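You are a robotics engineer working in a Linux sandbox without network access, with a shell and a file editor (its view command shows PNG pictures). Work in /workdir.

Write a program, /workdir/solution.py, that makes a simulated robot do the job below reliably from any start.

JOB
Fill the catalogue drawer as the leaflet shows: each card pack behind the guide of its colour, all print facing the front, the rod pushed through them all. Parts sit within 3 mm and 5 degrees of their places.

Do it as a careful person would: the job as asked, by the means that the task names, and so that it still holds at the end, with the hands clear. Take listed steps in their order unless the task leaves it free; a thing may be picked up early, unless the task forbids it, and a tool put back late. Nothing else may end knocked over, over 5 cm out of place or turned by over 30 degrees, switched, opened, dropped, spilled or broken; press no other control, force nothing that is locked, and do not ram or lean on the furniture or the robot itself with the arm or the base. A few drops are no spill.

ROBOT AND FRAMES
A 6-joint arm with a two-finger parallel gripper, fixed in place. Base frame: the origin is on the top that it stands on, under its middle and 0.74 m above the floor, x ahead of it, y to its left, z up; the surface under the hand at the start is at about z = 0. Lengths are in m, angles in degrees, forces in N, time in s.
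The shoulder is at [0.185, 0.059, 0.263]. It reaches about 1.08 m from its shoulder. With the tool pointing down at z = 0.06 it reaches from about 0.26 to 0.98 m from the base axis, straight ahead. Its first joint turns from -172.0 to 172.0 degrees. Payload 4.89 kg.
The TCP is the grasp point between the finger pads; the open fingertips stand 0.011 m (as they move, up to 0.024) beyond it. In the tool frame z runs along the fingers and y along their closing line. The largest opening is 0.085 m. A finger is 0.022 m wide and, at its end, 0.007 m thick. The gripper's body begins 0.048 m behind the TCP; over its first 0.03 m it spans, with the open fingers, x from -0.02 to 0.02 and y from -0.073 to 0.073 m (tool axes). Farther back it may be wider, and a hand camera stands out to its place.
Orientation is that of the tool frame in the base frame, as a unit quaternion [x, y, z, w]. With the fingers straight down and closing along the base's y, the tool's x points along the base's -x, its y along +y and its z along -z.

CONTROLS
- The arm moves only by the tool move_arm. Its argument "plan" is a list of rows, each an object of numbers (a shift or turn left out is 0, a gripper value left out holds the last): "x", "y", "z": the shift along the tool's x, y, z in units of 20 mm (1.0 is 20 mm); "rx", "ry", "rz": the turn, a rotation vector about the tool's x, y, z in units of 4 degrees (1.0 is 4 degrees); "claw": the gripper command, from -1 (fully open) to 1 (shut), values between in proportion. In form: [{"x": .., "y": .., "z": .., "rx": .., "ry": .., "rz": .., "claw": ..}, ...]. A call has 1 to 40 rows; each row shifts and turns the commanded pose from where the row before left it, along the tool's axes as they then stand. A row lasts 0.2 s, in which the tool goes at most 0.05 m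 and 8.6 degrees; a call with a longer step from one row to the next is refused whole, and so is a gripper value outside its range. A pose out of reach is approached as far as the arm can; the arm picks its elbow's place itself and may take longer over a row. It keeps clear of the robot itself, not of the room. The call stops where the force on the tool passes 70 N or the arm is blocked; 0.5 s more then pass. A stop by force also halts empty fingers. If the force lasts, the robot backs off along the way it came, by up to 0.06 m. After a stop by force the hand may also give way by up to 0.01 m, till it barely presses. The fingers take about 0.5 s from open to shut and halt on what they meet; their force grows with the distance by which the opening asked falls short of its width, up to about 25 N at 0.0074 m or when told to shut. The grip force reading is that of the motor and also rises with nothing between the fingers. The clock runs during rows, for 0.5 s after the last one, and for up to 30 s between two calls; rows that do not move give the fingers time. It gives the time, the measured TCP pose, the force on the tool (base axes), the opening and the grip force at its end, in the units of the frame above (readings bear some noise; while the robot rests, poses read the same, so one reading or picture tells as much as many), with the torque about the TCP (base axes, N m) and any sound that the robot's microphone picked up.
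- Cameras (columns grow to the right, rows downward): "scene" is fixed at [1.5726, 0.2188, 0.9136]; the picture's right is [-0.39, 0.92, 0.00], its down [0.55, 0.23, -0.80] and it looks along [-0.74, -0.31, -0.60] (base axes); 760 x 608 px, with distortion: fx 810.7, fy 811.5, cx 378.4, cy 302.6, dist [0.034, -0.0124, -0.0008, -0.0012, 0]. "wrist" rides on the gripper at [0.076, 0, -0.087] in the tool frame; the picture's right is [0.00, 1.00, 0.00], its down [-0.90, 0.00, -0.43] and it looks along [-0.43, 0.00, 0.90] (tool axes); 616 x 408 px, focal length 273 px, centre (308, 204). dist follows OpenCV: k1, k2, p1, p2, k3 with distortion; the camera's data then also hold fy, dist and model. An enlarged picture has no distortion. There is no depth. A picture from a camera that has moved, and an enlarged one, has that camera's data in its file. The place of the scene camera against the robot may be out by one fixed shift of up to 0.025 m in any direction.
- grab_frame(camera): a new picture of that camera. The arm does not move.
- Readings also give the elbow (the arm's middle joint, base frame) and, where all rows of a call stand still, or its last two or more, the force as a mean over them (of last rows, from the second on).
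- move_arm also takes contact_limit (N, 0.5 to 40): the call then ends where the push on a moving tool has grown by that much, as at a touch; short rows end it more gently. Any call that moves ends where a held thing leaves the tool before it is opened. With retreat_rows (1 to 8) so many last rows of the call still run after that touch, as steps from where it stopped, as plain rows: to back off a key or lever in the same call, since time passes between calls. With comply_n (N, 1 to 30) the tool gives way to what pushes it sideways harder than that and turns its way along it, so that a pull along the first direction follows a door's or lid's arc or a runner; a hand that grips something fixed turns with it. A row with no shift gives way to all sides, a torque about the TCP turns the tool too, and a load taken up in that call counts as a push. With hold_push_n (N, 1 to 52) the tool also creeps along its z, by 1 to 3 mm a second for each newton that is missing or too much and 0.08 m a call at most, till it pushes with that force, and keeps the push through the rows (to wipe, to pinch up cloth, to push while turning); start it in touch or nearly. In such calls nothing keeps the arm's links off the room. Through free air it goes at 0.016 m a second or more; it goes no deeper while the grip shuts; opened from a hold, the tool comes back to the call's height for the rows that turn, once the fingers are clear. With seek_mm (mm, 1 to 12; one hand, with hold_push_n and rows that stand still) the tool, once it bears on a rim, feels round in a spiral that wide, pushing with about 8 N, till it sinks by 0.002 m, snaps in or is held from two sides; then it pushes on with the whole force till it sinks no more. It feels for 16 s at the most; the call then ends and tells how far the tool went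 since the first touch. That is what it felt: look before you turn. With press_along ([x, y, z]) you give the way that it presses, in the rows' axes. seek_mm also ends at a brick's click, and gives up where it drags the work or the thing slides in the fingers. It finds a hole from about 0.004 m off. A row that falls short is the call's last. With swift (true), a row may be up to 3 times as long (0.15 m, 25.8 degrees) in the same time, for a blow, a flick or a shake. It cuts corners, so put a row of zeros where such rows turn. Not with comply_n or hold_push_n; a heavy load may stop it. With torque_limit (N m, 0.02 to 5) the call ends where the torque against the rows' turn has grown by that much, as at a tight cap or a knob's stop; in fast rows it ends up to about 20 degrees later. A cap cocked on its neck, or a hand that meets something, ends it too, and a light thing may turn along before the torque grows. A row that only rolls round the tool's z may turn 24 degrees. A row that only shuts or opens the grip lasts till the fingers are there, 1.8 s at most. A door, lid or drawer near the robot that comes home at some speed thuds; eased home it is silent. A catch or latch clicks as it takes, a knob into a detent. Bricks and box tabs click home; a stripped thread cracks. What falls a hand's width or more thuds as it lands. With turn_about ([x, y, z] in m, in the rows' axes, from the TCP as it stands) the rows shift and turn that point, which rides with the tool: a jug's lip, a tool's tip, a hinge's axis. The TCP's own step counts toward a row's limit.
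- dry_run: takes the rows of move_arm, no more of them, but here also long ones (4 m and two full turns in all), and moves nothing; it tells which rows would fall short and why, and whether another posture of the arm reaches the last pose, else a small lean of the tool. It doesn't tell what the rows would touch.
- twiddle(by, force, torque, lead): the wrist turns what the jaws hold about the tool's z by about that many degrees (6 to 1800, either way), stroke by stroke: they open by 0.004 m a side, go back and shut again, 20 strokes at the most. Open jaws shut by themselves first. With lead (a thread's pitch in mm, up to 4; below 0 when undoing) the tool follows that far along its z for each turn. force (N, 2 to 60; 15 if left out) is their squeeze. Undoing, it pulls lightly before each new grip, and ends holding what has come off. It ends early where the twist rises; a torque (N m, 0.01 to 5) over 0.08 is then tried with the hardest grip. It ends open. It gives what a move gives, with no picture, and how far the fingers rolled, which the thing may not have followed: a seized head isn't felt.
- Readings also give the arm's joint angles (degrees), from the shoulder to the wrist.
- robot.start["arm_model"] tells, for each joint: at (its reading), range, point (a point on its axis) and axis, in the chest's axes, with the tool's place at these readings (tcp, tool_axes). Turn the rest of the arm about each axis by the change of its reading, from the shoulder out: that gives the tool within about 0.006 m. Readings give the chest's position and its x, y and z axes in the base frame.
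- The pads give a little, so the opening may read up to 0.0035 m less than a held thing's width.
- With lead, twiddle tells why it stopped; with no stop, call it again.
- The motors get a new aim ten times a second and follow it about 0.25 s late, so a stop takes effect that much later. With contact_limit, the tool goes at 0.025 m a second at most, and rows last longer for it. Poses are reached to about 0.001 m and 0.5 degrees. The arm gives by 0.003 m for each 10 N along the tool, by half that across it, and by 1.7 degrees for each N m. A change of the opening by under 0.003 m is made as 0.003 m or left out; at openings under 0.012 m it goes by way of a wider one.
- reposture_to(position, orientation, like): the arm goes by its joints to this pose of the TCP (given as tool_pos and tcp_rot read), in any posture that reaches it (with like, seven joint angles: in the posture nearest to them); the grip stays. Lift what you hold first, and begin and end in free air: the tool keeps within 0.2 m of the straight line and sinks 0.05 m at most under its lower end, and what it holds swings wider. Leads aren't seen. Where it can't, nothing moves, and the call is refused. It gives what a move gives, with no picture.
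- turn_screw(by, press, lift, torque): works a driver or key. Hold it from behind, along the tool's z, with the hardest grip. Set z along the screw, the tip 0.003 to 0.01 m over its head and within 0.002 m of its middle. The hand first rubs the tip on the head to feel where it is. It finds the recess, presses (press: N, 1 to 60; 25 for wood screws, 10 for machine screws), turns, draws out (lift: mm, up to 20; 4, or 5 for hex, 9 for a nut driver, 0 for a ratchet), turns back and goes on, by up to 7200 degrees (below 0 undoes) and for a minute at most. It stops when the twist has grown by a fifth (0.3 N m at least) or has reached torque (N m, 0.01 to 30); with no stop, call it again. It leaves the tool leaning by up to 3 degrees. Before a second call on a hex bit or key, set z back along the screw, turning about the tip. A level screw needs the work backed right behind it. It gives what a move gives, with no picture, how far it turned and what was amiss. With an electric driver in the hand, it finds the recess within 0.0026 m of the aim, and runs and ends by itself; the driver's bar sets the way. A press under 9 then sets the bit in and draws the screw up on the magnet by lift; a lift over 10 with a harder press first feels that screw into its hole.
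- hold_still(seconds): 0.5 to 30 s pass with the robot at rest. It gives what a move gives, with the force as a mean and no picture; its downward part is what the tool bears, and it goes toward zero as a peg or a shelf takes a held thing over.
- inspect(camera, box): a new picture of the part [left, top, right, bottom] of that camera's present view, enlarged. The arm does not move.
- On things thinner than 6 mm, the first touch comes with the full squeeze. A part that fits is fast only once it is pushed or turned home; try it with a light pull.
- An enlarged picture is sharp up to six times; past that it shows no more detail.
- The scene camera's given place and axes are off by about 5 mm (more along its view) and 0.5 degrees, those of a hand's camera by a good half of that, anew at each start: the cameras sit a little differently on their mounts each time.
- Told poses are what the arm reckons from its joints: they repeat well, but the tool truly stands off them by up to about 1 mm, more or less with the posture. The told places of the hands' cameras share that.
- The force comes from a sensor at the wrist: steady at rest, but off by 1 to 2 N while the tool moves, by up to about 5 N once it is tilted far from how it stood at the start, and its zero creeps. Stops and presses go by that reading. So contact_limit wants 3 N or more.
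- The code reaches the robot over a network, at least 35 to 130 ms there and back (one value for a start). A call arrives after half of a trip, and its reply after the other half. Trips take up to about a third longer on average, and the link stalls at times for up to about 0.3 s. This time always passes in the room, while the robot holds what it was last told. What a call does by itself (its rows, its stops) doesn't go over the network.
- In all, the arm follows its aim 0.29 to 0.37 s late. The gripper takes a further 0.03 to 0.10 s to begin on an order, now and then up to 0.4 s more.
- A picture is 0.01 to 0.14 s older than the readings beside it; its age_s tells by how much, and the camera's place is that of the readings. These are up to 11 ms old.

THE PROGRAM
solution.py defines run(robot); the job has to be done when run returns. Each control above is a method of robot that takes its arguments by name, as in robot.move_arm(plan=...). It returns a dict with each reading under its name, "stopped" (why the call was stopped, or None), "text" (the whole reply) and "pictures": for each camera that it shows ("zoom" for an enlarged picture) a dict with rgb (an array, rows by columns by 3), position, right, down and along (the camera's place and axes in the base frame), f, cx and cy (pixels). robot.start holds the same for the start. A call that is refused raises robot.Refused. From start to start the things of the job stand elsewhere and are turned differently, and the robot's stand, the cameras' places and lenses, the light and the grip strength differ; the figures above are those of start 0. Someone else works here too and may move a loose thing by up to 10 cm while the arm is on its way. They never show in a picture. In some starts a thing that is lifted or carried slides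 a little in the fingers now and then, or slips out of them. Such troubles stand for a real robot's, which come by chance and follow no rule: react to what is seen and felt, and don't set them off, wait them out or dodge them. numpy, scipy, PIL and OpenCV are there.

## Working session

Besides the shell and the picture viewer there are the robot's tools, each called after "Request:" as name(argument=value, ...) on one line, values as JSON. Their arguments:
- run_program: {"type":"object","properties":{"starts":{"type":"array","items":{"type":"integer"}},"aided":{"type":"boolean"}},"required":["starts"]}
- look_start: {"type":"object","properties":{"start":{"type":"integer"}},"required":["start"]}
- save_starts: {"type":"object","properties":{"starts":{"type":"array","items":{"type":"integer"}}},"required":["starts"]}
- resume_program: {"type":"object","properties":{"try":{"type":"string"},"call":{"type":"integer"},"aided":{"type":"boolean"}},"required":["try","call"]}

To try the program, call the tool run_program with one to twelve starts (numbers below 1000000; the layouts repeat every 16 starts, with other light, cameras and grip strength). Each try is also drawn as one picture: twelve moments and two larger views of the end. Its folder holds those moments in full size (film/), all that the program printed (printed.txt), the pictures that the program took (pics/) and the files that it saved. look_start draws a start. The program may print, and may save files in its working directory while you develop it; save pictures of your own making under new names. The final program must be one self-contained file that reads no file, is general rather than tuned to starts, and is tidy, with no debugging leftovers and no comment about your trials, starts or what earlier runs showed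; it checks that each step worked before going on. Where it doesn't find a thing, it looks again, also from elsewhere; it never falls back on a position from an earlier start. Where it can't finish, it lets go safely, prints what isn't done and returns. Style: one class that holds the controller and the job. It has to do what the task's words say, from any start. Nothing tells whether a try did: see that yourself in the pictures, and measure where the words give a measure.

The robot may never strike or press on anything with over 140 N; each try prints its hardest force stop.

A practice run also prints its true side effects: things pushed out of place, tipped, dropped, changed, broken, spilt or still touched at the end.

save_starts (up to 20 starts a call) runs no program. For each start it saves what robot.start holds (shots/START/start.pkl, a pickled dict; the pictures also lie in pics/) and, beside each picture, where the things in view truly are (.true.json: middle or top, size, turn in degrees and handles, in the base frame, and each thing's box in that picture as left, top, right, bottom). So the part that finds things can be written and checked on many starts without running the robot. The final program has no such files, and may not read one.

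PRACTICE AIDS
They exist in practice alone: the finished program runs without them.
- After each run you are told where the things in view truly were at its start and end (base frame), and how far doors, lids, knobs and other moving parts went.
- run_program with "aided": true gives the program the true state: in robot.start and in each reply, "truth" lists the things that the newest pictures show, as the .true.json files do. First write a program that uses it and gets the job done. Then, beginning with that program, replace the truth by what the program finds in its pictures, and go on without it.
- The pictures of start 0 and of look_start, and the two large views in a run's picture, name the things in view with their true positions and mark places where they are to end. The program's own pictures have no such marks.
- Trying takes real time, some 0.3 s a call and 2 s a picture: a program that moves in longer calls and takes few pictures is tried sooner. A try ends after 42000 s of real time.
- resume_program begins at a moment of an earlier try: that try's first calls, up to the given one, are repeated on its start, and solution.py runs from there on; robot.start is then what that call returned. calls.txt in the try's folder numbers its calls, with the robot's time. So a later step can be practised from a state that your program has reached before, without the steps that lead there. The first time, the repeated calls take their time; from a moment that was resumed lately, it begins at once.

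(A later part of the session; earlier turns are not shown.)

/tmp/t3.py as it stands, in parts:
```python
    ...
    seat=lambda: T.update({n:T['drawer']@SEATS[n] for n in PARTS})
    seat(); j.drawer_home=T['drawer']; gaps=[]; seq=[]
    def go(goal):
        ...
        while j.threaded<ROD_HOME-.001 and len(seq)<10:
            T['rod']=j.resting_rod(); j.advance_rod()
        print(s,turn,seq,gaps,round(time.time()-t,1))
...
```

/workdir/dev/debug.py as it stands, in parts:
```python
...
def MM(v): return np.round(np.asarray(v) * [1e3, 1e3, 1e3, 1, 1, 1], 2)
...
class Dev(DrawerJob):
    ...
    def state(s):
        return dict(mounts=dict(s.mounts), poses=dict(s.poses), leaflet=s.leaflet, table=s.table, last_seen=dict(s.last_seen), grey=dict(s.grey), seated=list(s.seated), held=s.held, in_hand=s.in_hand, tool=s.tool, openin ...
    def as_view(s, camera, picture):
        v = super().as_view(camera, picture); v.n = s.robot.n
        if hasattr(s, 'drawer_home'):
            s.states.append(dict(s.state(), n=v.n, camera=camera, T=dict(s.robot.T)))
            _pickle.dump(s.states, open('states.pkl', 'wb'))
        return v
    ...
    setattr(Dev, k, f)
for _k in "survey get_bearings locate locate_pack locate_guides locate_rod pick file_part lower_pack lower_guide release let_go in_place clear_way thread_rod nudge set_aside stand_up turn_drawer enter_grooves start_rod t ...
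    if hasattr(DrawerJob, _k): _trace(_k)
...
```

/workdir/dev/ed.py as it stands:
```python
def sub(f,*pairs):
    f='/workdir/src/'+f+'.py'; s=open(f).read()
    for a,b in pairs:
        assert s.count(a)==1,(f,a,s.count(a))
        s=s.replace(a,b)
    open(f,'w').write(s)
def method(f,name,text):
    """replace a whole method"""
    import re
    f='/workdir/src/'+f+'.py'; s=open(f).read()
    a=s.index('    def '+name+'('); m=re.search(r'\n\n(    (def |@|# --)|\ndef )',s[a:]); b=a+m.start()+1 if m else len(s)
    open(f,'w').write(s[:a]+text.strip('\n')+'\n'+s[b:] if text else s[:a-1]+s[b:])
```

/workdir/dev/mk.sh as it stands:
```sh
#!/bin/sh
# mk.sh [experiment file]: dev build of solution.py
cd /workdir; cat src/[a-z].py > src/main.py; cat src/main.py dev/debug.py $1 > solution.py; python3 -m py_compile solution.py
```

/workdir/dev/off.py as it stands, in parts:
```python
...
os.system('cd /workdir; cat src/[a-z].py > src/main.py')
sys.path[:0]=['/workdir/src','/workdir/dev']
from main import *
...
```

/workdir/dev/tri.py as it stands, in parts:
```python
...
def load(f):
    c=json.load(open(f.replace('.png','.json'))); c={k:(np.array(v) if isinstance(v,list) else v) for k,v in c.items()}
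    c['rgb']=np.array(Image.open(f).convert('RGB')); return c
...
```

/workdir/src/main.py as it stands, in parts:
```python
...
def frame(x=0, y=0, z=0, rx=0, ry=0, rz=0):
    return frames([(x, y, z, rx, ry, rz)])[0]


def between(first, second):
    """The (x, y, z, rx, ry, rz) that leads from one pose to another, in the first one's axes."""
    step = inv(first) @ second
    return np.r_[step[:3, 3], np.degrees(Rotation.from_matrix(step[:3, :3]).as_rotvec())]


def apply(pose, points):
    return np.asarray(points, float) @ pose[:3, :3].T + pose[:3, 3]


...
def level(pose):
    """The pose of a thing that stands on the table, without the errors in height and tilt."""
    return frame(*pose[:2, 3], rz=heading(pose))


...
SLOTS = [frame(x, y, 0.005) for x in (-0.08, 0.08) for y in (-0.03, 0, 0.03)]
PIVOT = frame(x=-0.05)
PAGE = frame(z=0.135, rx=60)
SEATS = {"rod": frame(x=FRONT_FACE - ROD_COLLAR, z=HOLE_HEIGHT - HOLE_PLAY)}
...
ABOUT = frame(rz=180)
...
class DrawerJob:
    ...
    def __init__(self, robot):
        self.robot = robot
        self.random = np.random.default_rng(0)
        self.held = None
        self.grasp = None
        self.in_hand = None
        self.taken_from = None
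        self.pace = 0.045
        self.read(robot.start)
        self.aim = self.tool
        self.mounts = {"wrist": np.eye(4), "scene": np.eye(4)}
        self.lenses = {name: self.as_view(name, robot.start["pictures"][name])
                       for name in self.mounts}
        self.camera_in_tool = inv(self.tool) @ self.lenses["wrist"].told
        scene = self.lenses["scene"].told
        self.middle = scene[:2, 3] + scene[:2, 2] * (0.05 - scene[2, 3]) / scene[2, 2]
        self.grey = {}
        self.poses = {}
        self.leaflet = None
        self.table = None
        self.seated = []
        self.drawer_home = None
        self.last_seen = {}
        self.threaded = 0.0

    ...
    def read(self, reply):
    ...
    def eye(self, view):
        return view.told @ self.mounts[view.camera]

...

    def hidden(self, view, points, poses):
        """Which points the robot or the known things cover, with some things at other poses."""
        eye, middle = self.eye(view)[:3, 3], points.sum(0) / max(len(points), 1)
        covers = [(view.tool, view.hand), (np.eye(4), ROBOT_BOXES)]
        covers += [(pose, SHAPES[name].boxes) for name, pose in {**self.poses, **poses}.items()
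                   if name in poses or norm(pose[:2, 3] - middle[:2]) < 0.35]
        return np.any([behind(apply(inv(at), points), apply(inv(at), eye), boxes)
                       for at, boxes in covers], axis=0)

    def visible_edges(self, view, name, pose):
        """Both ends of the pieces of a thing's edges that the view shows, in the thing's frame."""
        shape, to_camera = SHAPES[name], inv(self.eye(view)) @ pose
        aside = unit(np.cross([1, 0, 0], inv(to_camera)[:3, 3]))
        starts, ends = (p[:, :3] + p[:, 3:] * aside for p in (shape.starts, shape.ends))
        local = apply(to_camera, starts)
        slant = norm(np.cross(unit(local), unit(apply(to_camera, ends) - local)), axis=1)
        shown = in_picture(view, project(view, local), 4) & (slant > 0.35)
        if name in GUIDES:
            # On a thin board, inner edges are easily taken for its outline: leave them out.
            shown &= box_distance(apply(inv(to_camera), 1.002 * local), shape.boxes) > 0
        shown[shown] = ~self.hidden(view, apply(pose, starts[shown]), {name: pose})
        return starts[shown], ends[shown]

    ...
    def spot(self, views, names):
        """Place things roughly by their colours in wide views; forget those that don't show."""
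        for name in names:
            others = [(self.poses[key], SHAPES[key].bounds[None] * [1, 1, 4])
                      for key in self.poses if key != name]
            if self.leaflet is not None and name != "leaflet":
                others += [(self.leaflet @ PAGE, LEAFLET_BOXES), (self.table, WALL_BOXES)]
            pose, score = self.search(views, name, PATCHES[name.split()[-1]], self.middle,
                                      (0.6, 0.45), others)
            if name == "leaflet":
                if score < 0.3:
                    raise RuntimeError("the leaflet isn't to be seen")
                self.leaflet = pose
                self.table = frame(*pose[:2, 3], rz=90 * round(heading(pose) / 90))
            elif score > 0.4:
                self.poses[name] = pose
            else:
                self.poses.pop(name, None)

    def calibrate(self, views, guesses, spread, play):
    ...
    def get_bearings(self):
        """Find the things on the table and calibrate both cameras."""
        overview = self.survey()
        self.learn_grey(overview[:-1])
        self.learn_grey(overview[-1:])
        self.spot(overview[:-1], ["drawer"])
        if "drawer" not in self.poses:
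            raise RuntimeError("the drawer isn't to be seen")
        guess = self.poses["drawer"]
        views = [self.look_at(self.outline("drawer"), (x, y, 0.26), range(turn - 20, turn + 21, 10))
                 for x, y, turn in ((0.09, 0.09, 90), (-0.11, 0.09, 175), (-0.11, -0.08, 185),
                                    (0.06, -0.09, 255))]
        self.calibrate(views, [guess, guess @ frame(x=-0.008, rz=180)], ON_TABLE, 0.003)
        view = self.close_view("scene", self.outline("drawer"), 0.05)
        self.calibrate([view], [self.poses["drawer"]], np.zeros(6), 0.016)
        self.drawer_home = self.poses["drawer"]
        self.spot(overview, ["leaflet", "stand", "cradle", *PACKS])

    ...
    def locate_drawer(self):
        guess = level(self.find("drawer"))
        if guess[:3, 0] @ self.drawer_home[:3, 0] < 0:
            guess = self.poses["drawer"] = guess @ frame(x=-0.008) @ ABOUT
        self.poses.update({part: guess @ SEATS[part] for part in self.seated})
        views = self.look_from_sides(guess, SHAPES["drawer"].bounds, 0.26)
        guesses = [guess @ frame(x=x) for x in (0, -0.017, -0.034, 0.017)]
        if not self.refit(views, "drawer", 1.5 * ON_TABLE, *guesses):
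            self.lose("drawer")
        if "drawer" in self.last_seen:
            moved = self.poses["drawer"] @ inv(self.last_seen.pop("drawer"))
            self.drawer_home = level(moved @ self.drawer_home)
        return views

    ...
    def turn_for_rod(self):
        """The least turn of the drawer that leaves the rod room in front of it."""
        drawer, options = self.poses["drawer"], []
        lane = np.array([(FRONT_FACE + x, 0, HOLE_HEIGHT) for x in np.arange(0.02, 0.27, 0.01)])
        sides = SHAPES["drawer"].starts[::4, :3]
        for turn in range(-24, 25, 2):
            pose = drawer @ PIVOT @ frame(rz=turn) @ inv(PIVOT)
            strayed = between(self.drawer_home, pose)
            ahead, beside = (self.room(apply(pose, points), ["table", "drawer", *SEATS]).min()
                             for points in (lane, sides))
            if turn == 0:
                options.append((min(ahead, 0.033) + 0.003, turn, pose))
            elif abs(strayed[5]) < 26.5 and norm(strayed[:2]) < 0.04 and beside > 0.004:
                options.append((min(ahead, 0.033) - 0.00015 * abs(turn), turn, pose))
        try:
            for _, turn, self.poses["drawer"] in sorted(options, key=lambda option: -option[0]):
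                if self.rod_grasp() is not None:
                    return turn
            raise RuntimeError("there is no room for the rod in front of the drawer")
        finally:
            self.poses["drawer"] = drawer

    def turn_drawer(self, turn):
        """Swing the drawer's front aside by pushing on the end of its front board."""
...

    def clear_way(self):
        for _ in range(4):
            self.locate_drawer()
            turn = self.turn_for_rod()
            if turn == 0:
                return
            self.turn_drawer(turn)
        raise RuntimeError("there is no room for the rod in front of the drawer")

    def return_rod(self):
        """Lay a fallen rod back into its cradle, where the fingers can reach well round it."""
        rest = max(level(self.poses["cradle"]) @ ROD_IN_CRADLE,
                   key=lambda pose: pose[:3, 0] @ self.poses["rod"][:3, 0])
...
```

```bash
cd /workdir && cat > /tmp/e.py <<'EOF'
import sys; sys.path.insert(0,'/workdir/dev')
from ed import *
sub('a',
('''    def hidden(self, view, points, poses):''','''    def with_riders(self, name, pose):
        """The poses of a thing and, if it is the drawer, of the parts that sit in it."""
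        riders = self.seated if name == "drawer" else ()
        return {name: pose, **{part: pose @ SEATS[part] for part in riders}}

    def hidden(self, view, points, poses):'''),
("~self.hidden(view, apply(pose, starts[shown]), {name: pose})","~self.hidden(view, apply(pose, starts[shown]), self.with_riders(name, pose))"),
("        self.drawer_home = None\n","        self.frontward = None\n        self.drawer_pushed = np.eye(4)\n"))
sub('b',
('''            self.poses[name] = pose
            if name == "drawer":
                self.poses.update({part: pose @ SEATS[part] for part in self.seated})
''','''            self.poses.update(self.with_riders(name, pose))
'''),
('''        self.drawer_home = self.poses["drawer"]
''','''        self.frontward = self.poses["drawer"][:3, 0]
'''),
('''        if guess[:3, 0] @ self.drawer_home[:3, 0] < 0:
            guess = self.poses["drawer"] = guess @ frame(x=-0.008) @ ABOUT
        self.poses.update({part: guess @ SEATS[part] for part in self.seated})
''','''        if guess[:3, 0] @ self.frontward < 0:
            guess = guess @ frame(x=-0.008) @ ABOUT
        self.poses.update(self.with_riders("drawer", guess))
'''),
('''        if "drawer" in self.last_seen:
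            moved = self.poses["drawer"] @ inv(self.last_seen.pop("drawer"))
            self.drawer_home = level(moved @ self.drawer_home)
''',''))
sub('e',
('''            strayed = between(self.drawer_home, pose)
''','''            strayed = between(drawer @ inv(self.drawer_pushed), pose)
'''))
method('e','clear_way','''
    def clear_way(self):
        self.locate_drawer()
        for _ in range(5):
            turn, before = self.turn_for_rod(), self.poses["drawer"]
            if turn == 0:
                return
            self.turn_drawer(turn)
            self.locate_drawer()
            self.drawer_pushed = self.drawer_pushed @ inv(before) @ self.poses["drawer"]
        raise RuntimeError("there is no room for the rod in front of the drawer")
''')
EOF
python3 /tmp/e.py; sed -i "s/drawer_home=s.drawer_home/frontward=s.frontward, drawer_pushed=s.drawer_pushed, grasp=s.grasp, taken_from=s.taken_from/; s/hasattr(s, 'drawer_home')/hasattr(s, 'threaded')/" dev/debug.py
sed -i "s/j.drawer_home=T\['drawer'\]/j.drawer_pushed=np.eye(4)/; s/j.resting_rod()/j.resting_rod(j.threaded)/" dev/t3.py; python3 dev/t3.py; python3 - <<'EOF'
import glob,re,pickle,numpy as np,sys
sys.path.insert(0,'/workdir/dev')
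from off import *
for d in sorted(glob.glob('/workdir/runs/0[24][801]_*')):
    S=pickle.load(open(d+'/states.pkl','rb')); D=[s['poses']['drawer'] for s in S if 'drawer' in s['poses'] and s['n']>22]
    if len(D)>50: print(d[-11:],int(d.split('start')[1])%16,re.findall(r'turn_drawer \[(.*?)\]',open(d+'/log.txt').read()),MM(between(D[0],D[-1]))[[0,1,5]])
EOF
```

```text
0 0 [(2, 5, -1), 78, (58, 0, -1), 156, (124, 0, -1), 222, (124, -10, -1), 226] [26, 27, ('way', 5), 34, 32, 14] 5.1
1 -8 [(10, 5, -1), 87, (82, 0, -1), 180, (124, -10, -1), 226] [22, 27, ('way', 7), 35, 32] 4.1
2 -18 [(42, 20, 1), 72, (124, 20, 1), 153, (82, 0, -1), 180, (124, 0, -1), 222, (124, -10, -1), 226] [22, 23, ('way', 5), 28, 35, 32, 14] 3.6
3 18 [(34, 25, 1), 57, (124, -10, -1), 226] [6, 24, ('way', 7), 31] 6.4
4 -8 [(2, 5, -1), 78, (82, 0, -1), 180, (124, -10, -1), 226] [19, 26, ('way', 7), 35, 32] 3.5
5 -12 [(18, 0, -1), 117, (124, 0, -1), 222, (124, -10, -1), 226] [33, 27, ('way', 7), 32, 14] 4.2
6 0 [(42, 20, 1), 72, (124, 20, 1), 153, (124, 0, -1), 222, (124, -10, -1), 226] [20, 26, ('way', 7), 30, 32, 14] 3.6
7 -4 [(42, 20, 1), 72, (124, -10, -1), 226] [11, 26, ('way', 7), 11] 3.9
8 2 [(10, 5, -1), 87, (124, -10, -1), 226] [21, 26, ('way', 7), 31] 6.6
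9 -14 [(26, 5, -1), 102, (124, -10, -1), 226] [23, 26, ('way', 7), 31] 4.8
10 0 [(2, 5, -1), 78, (82, 0, -1), 180, (124, -10, -1), 226] [24, 27, ('way', 7), 35, 32] 4.4
11 -6 [(18, 0, -1), 114, (124, -10, -1), 226] [5, 26, ('way', 7), 24] 4.3
12 18 [(34, 20, 1), 63, (124, -10, -1), 226] [13, 25, ('way', 7), 31] 4.0
13 -12 [(34, 5, -1), 111, (124, -10, -1), 226] [23, 26, ('way', 7), 31] 4.4
14 -6 [(10, 0, -1), 108, (124, 0, -1), 222, (124, -10, -1), 226] [23, 27, ('way', 7), 30, 14] 4.2
15 -20 [(42, 15, 1), 78, (70, 0, -1), 168, (124, 0, -1), 222, (124, -10, -1), 226] [32, 26, ('way', 7), 35, 32, 14] 3.9
020_start16 0 [] [-0.36  0.49 -0.04]
020_start17 1 ['-6', '-2'] [ 2.67 -7.86 -4.1 ]
020_start18 2 ['-18'] [-106.23  -49.84   19.62]
020_start19 3 [] [-0.12  0.25 -0.1 ]
020_start20 4 ['-6', '-2', '-2'] [  3.53 -10.76  -4.72]
020_start21 5 [] [-0.19  0.13 -0.07]Traceback (most recent call last):
  File "<stdin>", line 5, in <module>
FileNotFoundError: [Errno 2] No such file or directory: '/workdir/runs/021_start16/states.pkl'
```

```bash
cd /workdir && cat > dev/turns.py <<'EOF'
import glob,re,pickle,numpy as np,sys
sys.path.insert(0,'/workdir/dev')
from off import *
for g in sys.argv[1:]:
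  for d in sorted(glob.glob('/workdir/runs/'+g)):
    S=pickle.load(open(d+'/states.pkl','rb')); D=[s['poses']['drawer'] for s in S if 'drawer' in s['poses'] and s['n']>22]
    t=re.findall(r'turn_drawer \[(.*?)\]',open(d+'/log.txt').read())
    if len(D)>50 and t: print(d[-11:],int(d.split('start')[1])%16,t,MM(between(D[0],D[-1]))[[0,1,5]])
EOF
python3 dev/turns.py '028*' '04[01]*'
```

```text
028_start44 12 ['18'] [ 3.61 27.   12.06]
028_start45 13 ['-12', '-2'] [  4.19 -17.89  -8.48]
028_start46 14 ['-4'] [ 1.18 -4.49 -2.13]
028_start52 4 ['-6', '-2', '-2'] [ 3.56 -9.8  -4.69]
028_start53 5 ['-12'] [  3.7  -16.21  -7.41]
028_start57 9 ['-14', '-2'] [  3.94 -20.83  -9.7 ]
028_start59 11 ['-6'] [ 2.32 -7.58 -3.55]
028_start60 12 ['18'] [ 3.72 26.34 11.77]
028_start61 13 ['-12', '-2'] [  4.15 -17.4   -8.09]
040_start47 15 ['-20'] [  3.9  -29.42 -13.21]
040_start49 1 ['-6'] [ 2.57 -6.84 -3.32]
041_start61 13 ['-12', '-2', '-2'] [  4.25 -18.61  -8.48]
041_start82 2 ['-16', '-4'] [  4.54 -26.92 -12.33]
041_start83 3 ['16', '2'] [ 3.96 25.31 11.16]
041_start84 4 ['-6', '-2', '-2'] [  4.17 -10.92  -5.12]
041_start85 5 ['-10', '-2'] [  4.21 -14.92  -6.91]
041_start88 8 ['2'] [0.82 2.11 1.21]
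041_start91 11 ['-6'] [ 2.36 -6.71 -3.23]
```

```bash
cd /workdir && cat > /tmp/e.py <<'EOF'
import sys; sys.path.insert(0,'/workdir/dev')
from ed import *
sub('a',("PIVOT = frame(x=-0.05)","PIVOT = frame(x=-0.12)"))
sub('e',("        for turn in range(-24, 25, 2):\n            pose","        for turn in range(-20, 21):\n            pose"),
("- 0.00015 * abs(turn)","- 0.0002 * abs(turn)"),
("abs(strayed[5]) < 26.5 and","abs(strayed[5]) < 25 and"))
EOF
python3 /tmp/e.py; python3 dev/t3.py | cut -c1-110; sed -i '/drawer_home/d' dev/x12.py; dev/mk.sh dev/x12.py
```

```text
0 0 [(2, 5, -1), 78, (58, 0, -1), 156, (124, 0, -1), 222, (124, -10, -1), 226] [26, 27, ('way', 5), 34, 32, 14
1 -5 [(10, 5, -1), 87, (82, 0, -1), 180, (124, -10, -1), 226] [22, 27, ('way', 7), 35, 32] 4.3
2 -13 [(42, 20, 1), 72, (124, 20, 1), 153, (82, 0, -1), 180, (124, 0, -1), 222, (124, -10, -1), 226] [22, 23, 
3 13 [(34, 25, 1), 57, (124, -10, -1), 226] [6, 24, ('way', 7), 30] 4.3
4 -6 [(2, 5, -1), 78, (82, 0, -1), 180, (124, -10, -1), 226] [20, 27, ('way', 4), 35, 32] 3.6
5 -9 [(18, 0, -1), 117, (124, 0, -1), 222, (124, -10, -1), 226] [21, 27, ('way', 7), 32, 14] 5.1
6 0 [(42, 20, 1), 72, (124, 20, 1), 153, (124, 0, -1), 222, (124, -10, -1), 226] [23, 26, ('way', 7), 30, 32, 
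7 -4 [(42, 20, 1), 72, (124, -10, -1), 226] [11, 26, ('way', 7), 12] 3.7
8 2 [(10, 5, -1), 87, (124, -10, -1), 226] [26, 26, ('way', 7), 31] 3.9
9 -11 [(26, 5, -1), 102, (124, -10, -1), 226] [38, 26, ('way', 7), 31] 4.0
10 0 [(2, 5, -1), 78, (82, 0, -1), 180, (124, -10, -1), 226] [22, 27, ('way', 7), 35, 32] 3.5
11 -5 [(18, 0, -1), 117, (124, -10, -1), 226] [7, 26, ('way', 7), 26] 5.8
12 -17 [(34, 20, 1), 63, (82, 0, -1), 180, (124, -10, -1), 226] [13, 26, ('way', 7), 35, 32] 3.3
13 -10 [(34, 5, -1), 111, (124, -10, -1), 226] [20, 26, ('way', 7), 31] 4.0
14 -4 [(18, 0, -1), 117, (124, 0, -1), 222, (124, -10, -1), 226] [25, 27, ('way', 7), 32, 14] 3.9
15 -15 [(42, 15, 1), 78, (70, 0, -1), 168, (124, 0, -1), 222, (124, -10, -1), 226] [21, 26, ('way', 7), 35, 32
```

Request:
run_program(starts=[140], aided=true)

```text
start 140: the program ran to its end; ended at 890 s after 483 calls; force stops 0; side effects: none; picture: runs/054_start140/film.png
truly, at the start (base frame, m): catalogue drawer middle [0.464, -0.369, 0.044], turned -178.0 degrees; green card pack middle [0.669, -0.331, 0.038], turned 179.0 degrees; green guide board middle [0.054, -0.414, 0.053], turned -168.0 degrees; pink card pack middle [0.873, -0.219, 0.038], turned -163.0 degrees; pink guide board middle [0.204, -0.352, 0.053], turned -168.0 degrees; yellow card pack middle [0.715, -0.415, 0.038], turned 137.0 degrees; yellow guide board middle [0.217, -0.411, 0.053], turned -168.0 degrees; blue card pack middle [0.886, -0.443, 0.038], turned -154.0 degrees; blue guide board middle [0.048, -0.385, 0.053], turned -168.0 degrees; white card pack middle [0.617, -0.167, 0.038], turned 16.0 degrees; white guide board middle [0.06, -0.443, 0.053], turned -168.0 degrees; orange card pack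 middle [0.819, -0.299, 0.038], turned -16.0 degrees; orange guide board middle [0.21, -0.382, 0.053], turned -168.0 degrees; brass drawer rod middle [0.272, -0.094, 0.022], turned 147.0 degrees; rod cradle middle [0.255, -0.082, 0.013], turned 147.0 degrees
truly, at the end (base frame, m): catalogue drawer middle [0.462, -0.4, 0.044], turned -165.0 degrees; green card pack middle [0.393, -0.417, 0.044], turned -76.0 degrees; green guide board middle [0.377, -0.421, 0.054], turned -76.0 degrees; pink card pack middle [0.426, -0.409, 0.044], turned -75.0 degrees; pink guide board middle [0.409, -0.413, 0.054], turned -75.0 degrees; yellow card pack middle [0.456, -0.401, 0.044], turned -76.0 degrees; yellow guide board middle [0.44, -0.406, 0.054], turned -75.0 degrees; blue card pack middle [0.489, -0.394, 0.044], turned -75.0 degrees; blue guide board middle [0.472, -0.397, 0.054], turned -75.0 degrees; white card pack middle [0.521, -0.385, 0.044], turned -76.0 degrees; white guide board middle [0.505, -0.389, 0.054], turned -75.0 degrees; orange card pack middle [0.554, -0.376, 0.044], turned -76.0 degrees; orange guide board middle [0.537, -0.381, 0.054], turned -75.0 degrees; leaflet middle [0.523, -0.603, 0.133], turned -180.0 degrees; slotted stand middle [0.132, -0.398, 0.011], turned -168.0 degrees; rod cradle middle [0.254, -0.083, 0.013], turned 147.0 degrees
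Trying again: the drawer isn't where it was.
Trying again: the blue guide isn't between the fingers.
Trying again: the pink pack isn't where it was.
Trying again: the drawer isn't where it was.
Trying again: the cradle isn't where it was.
The drawer is filled.
```

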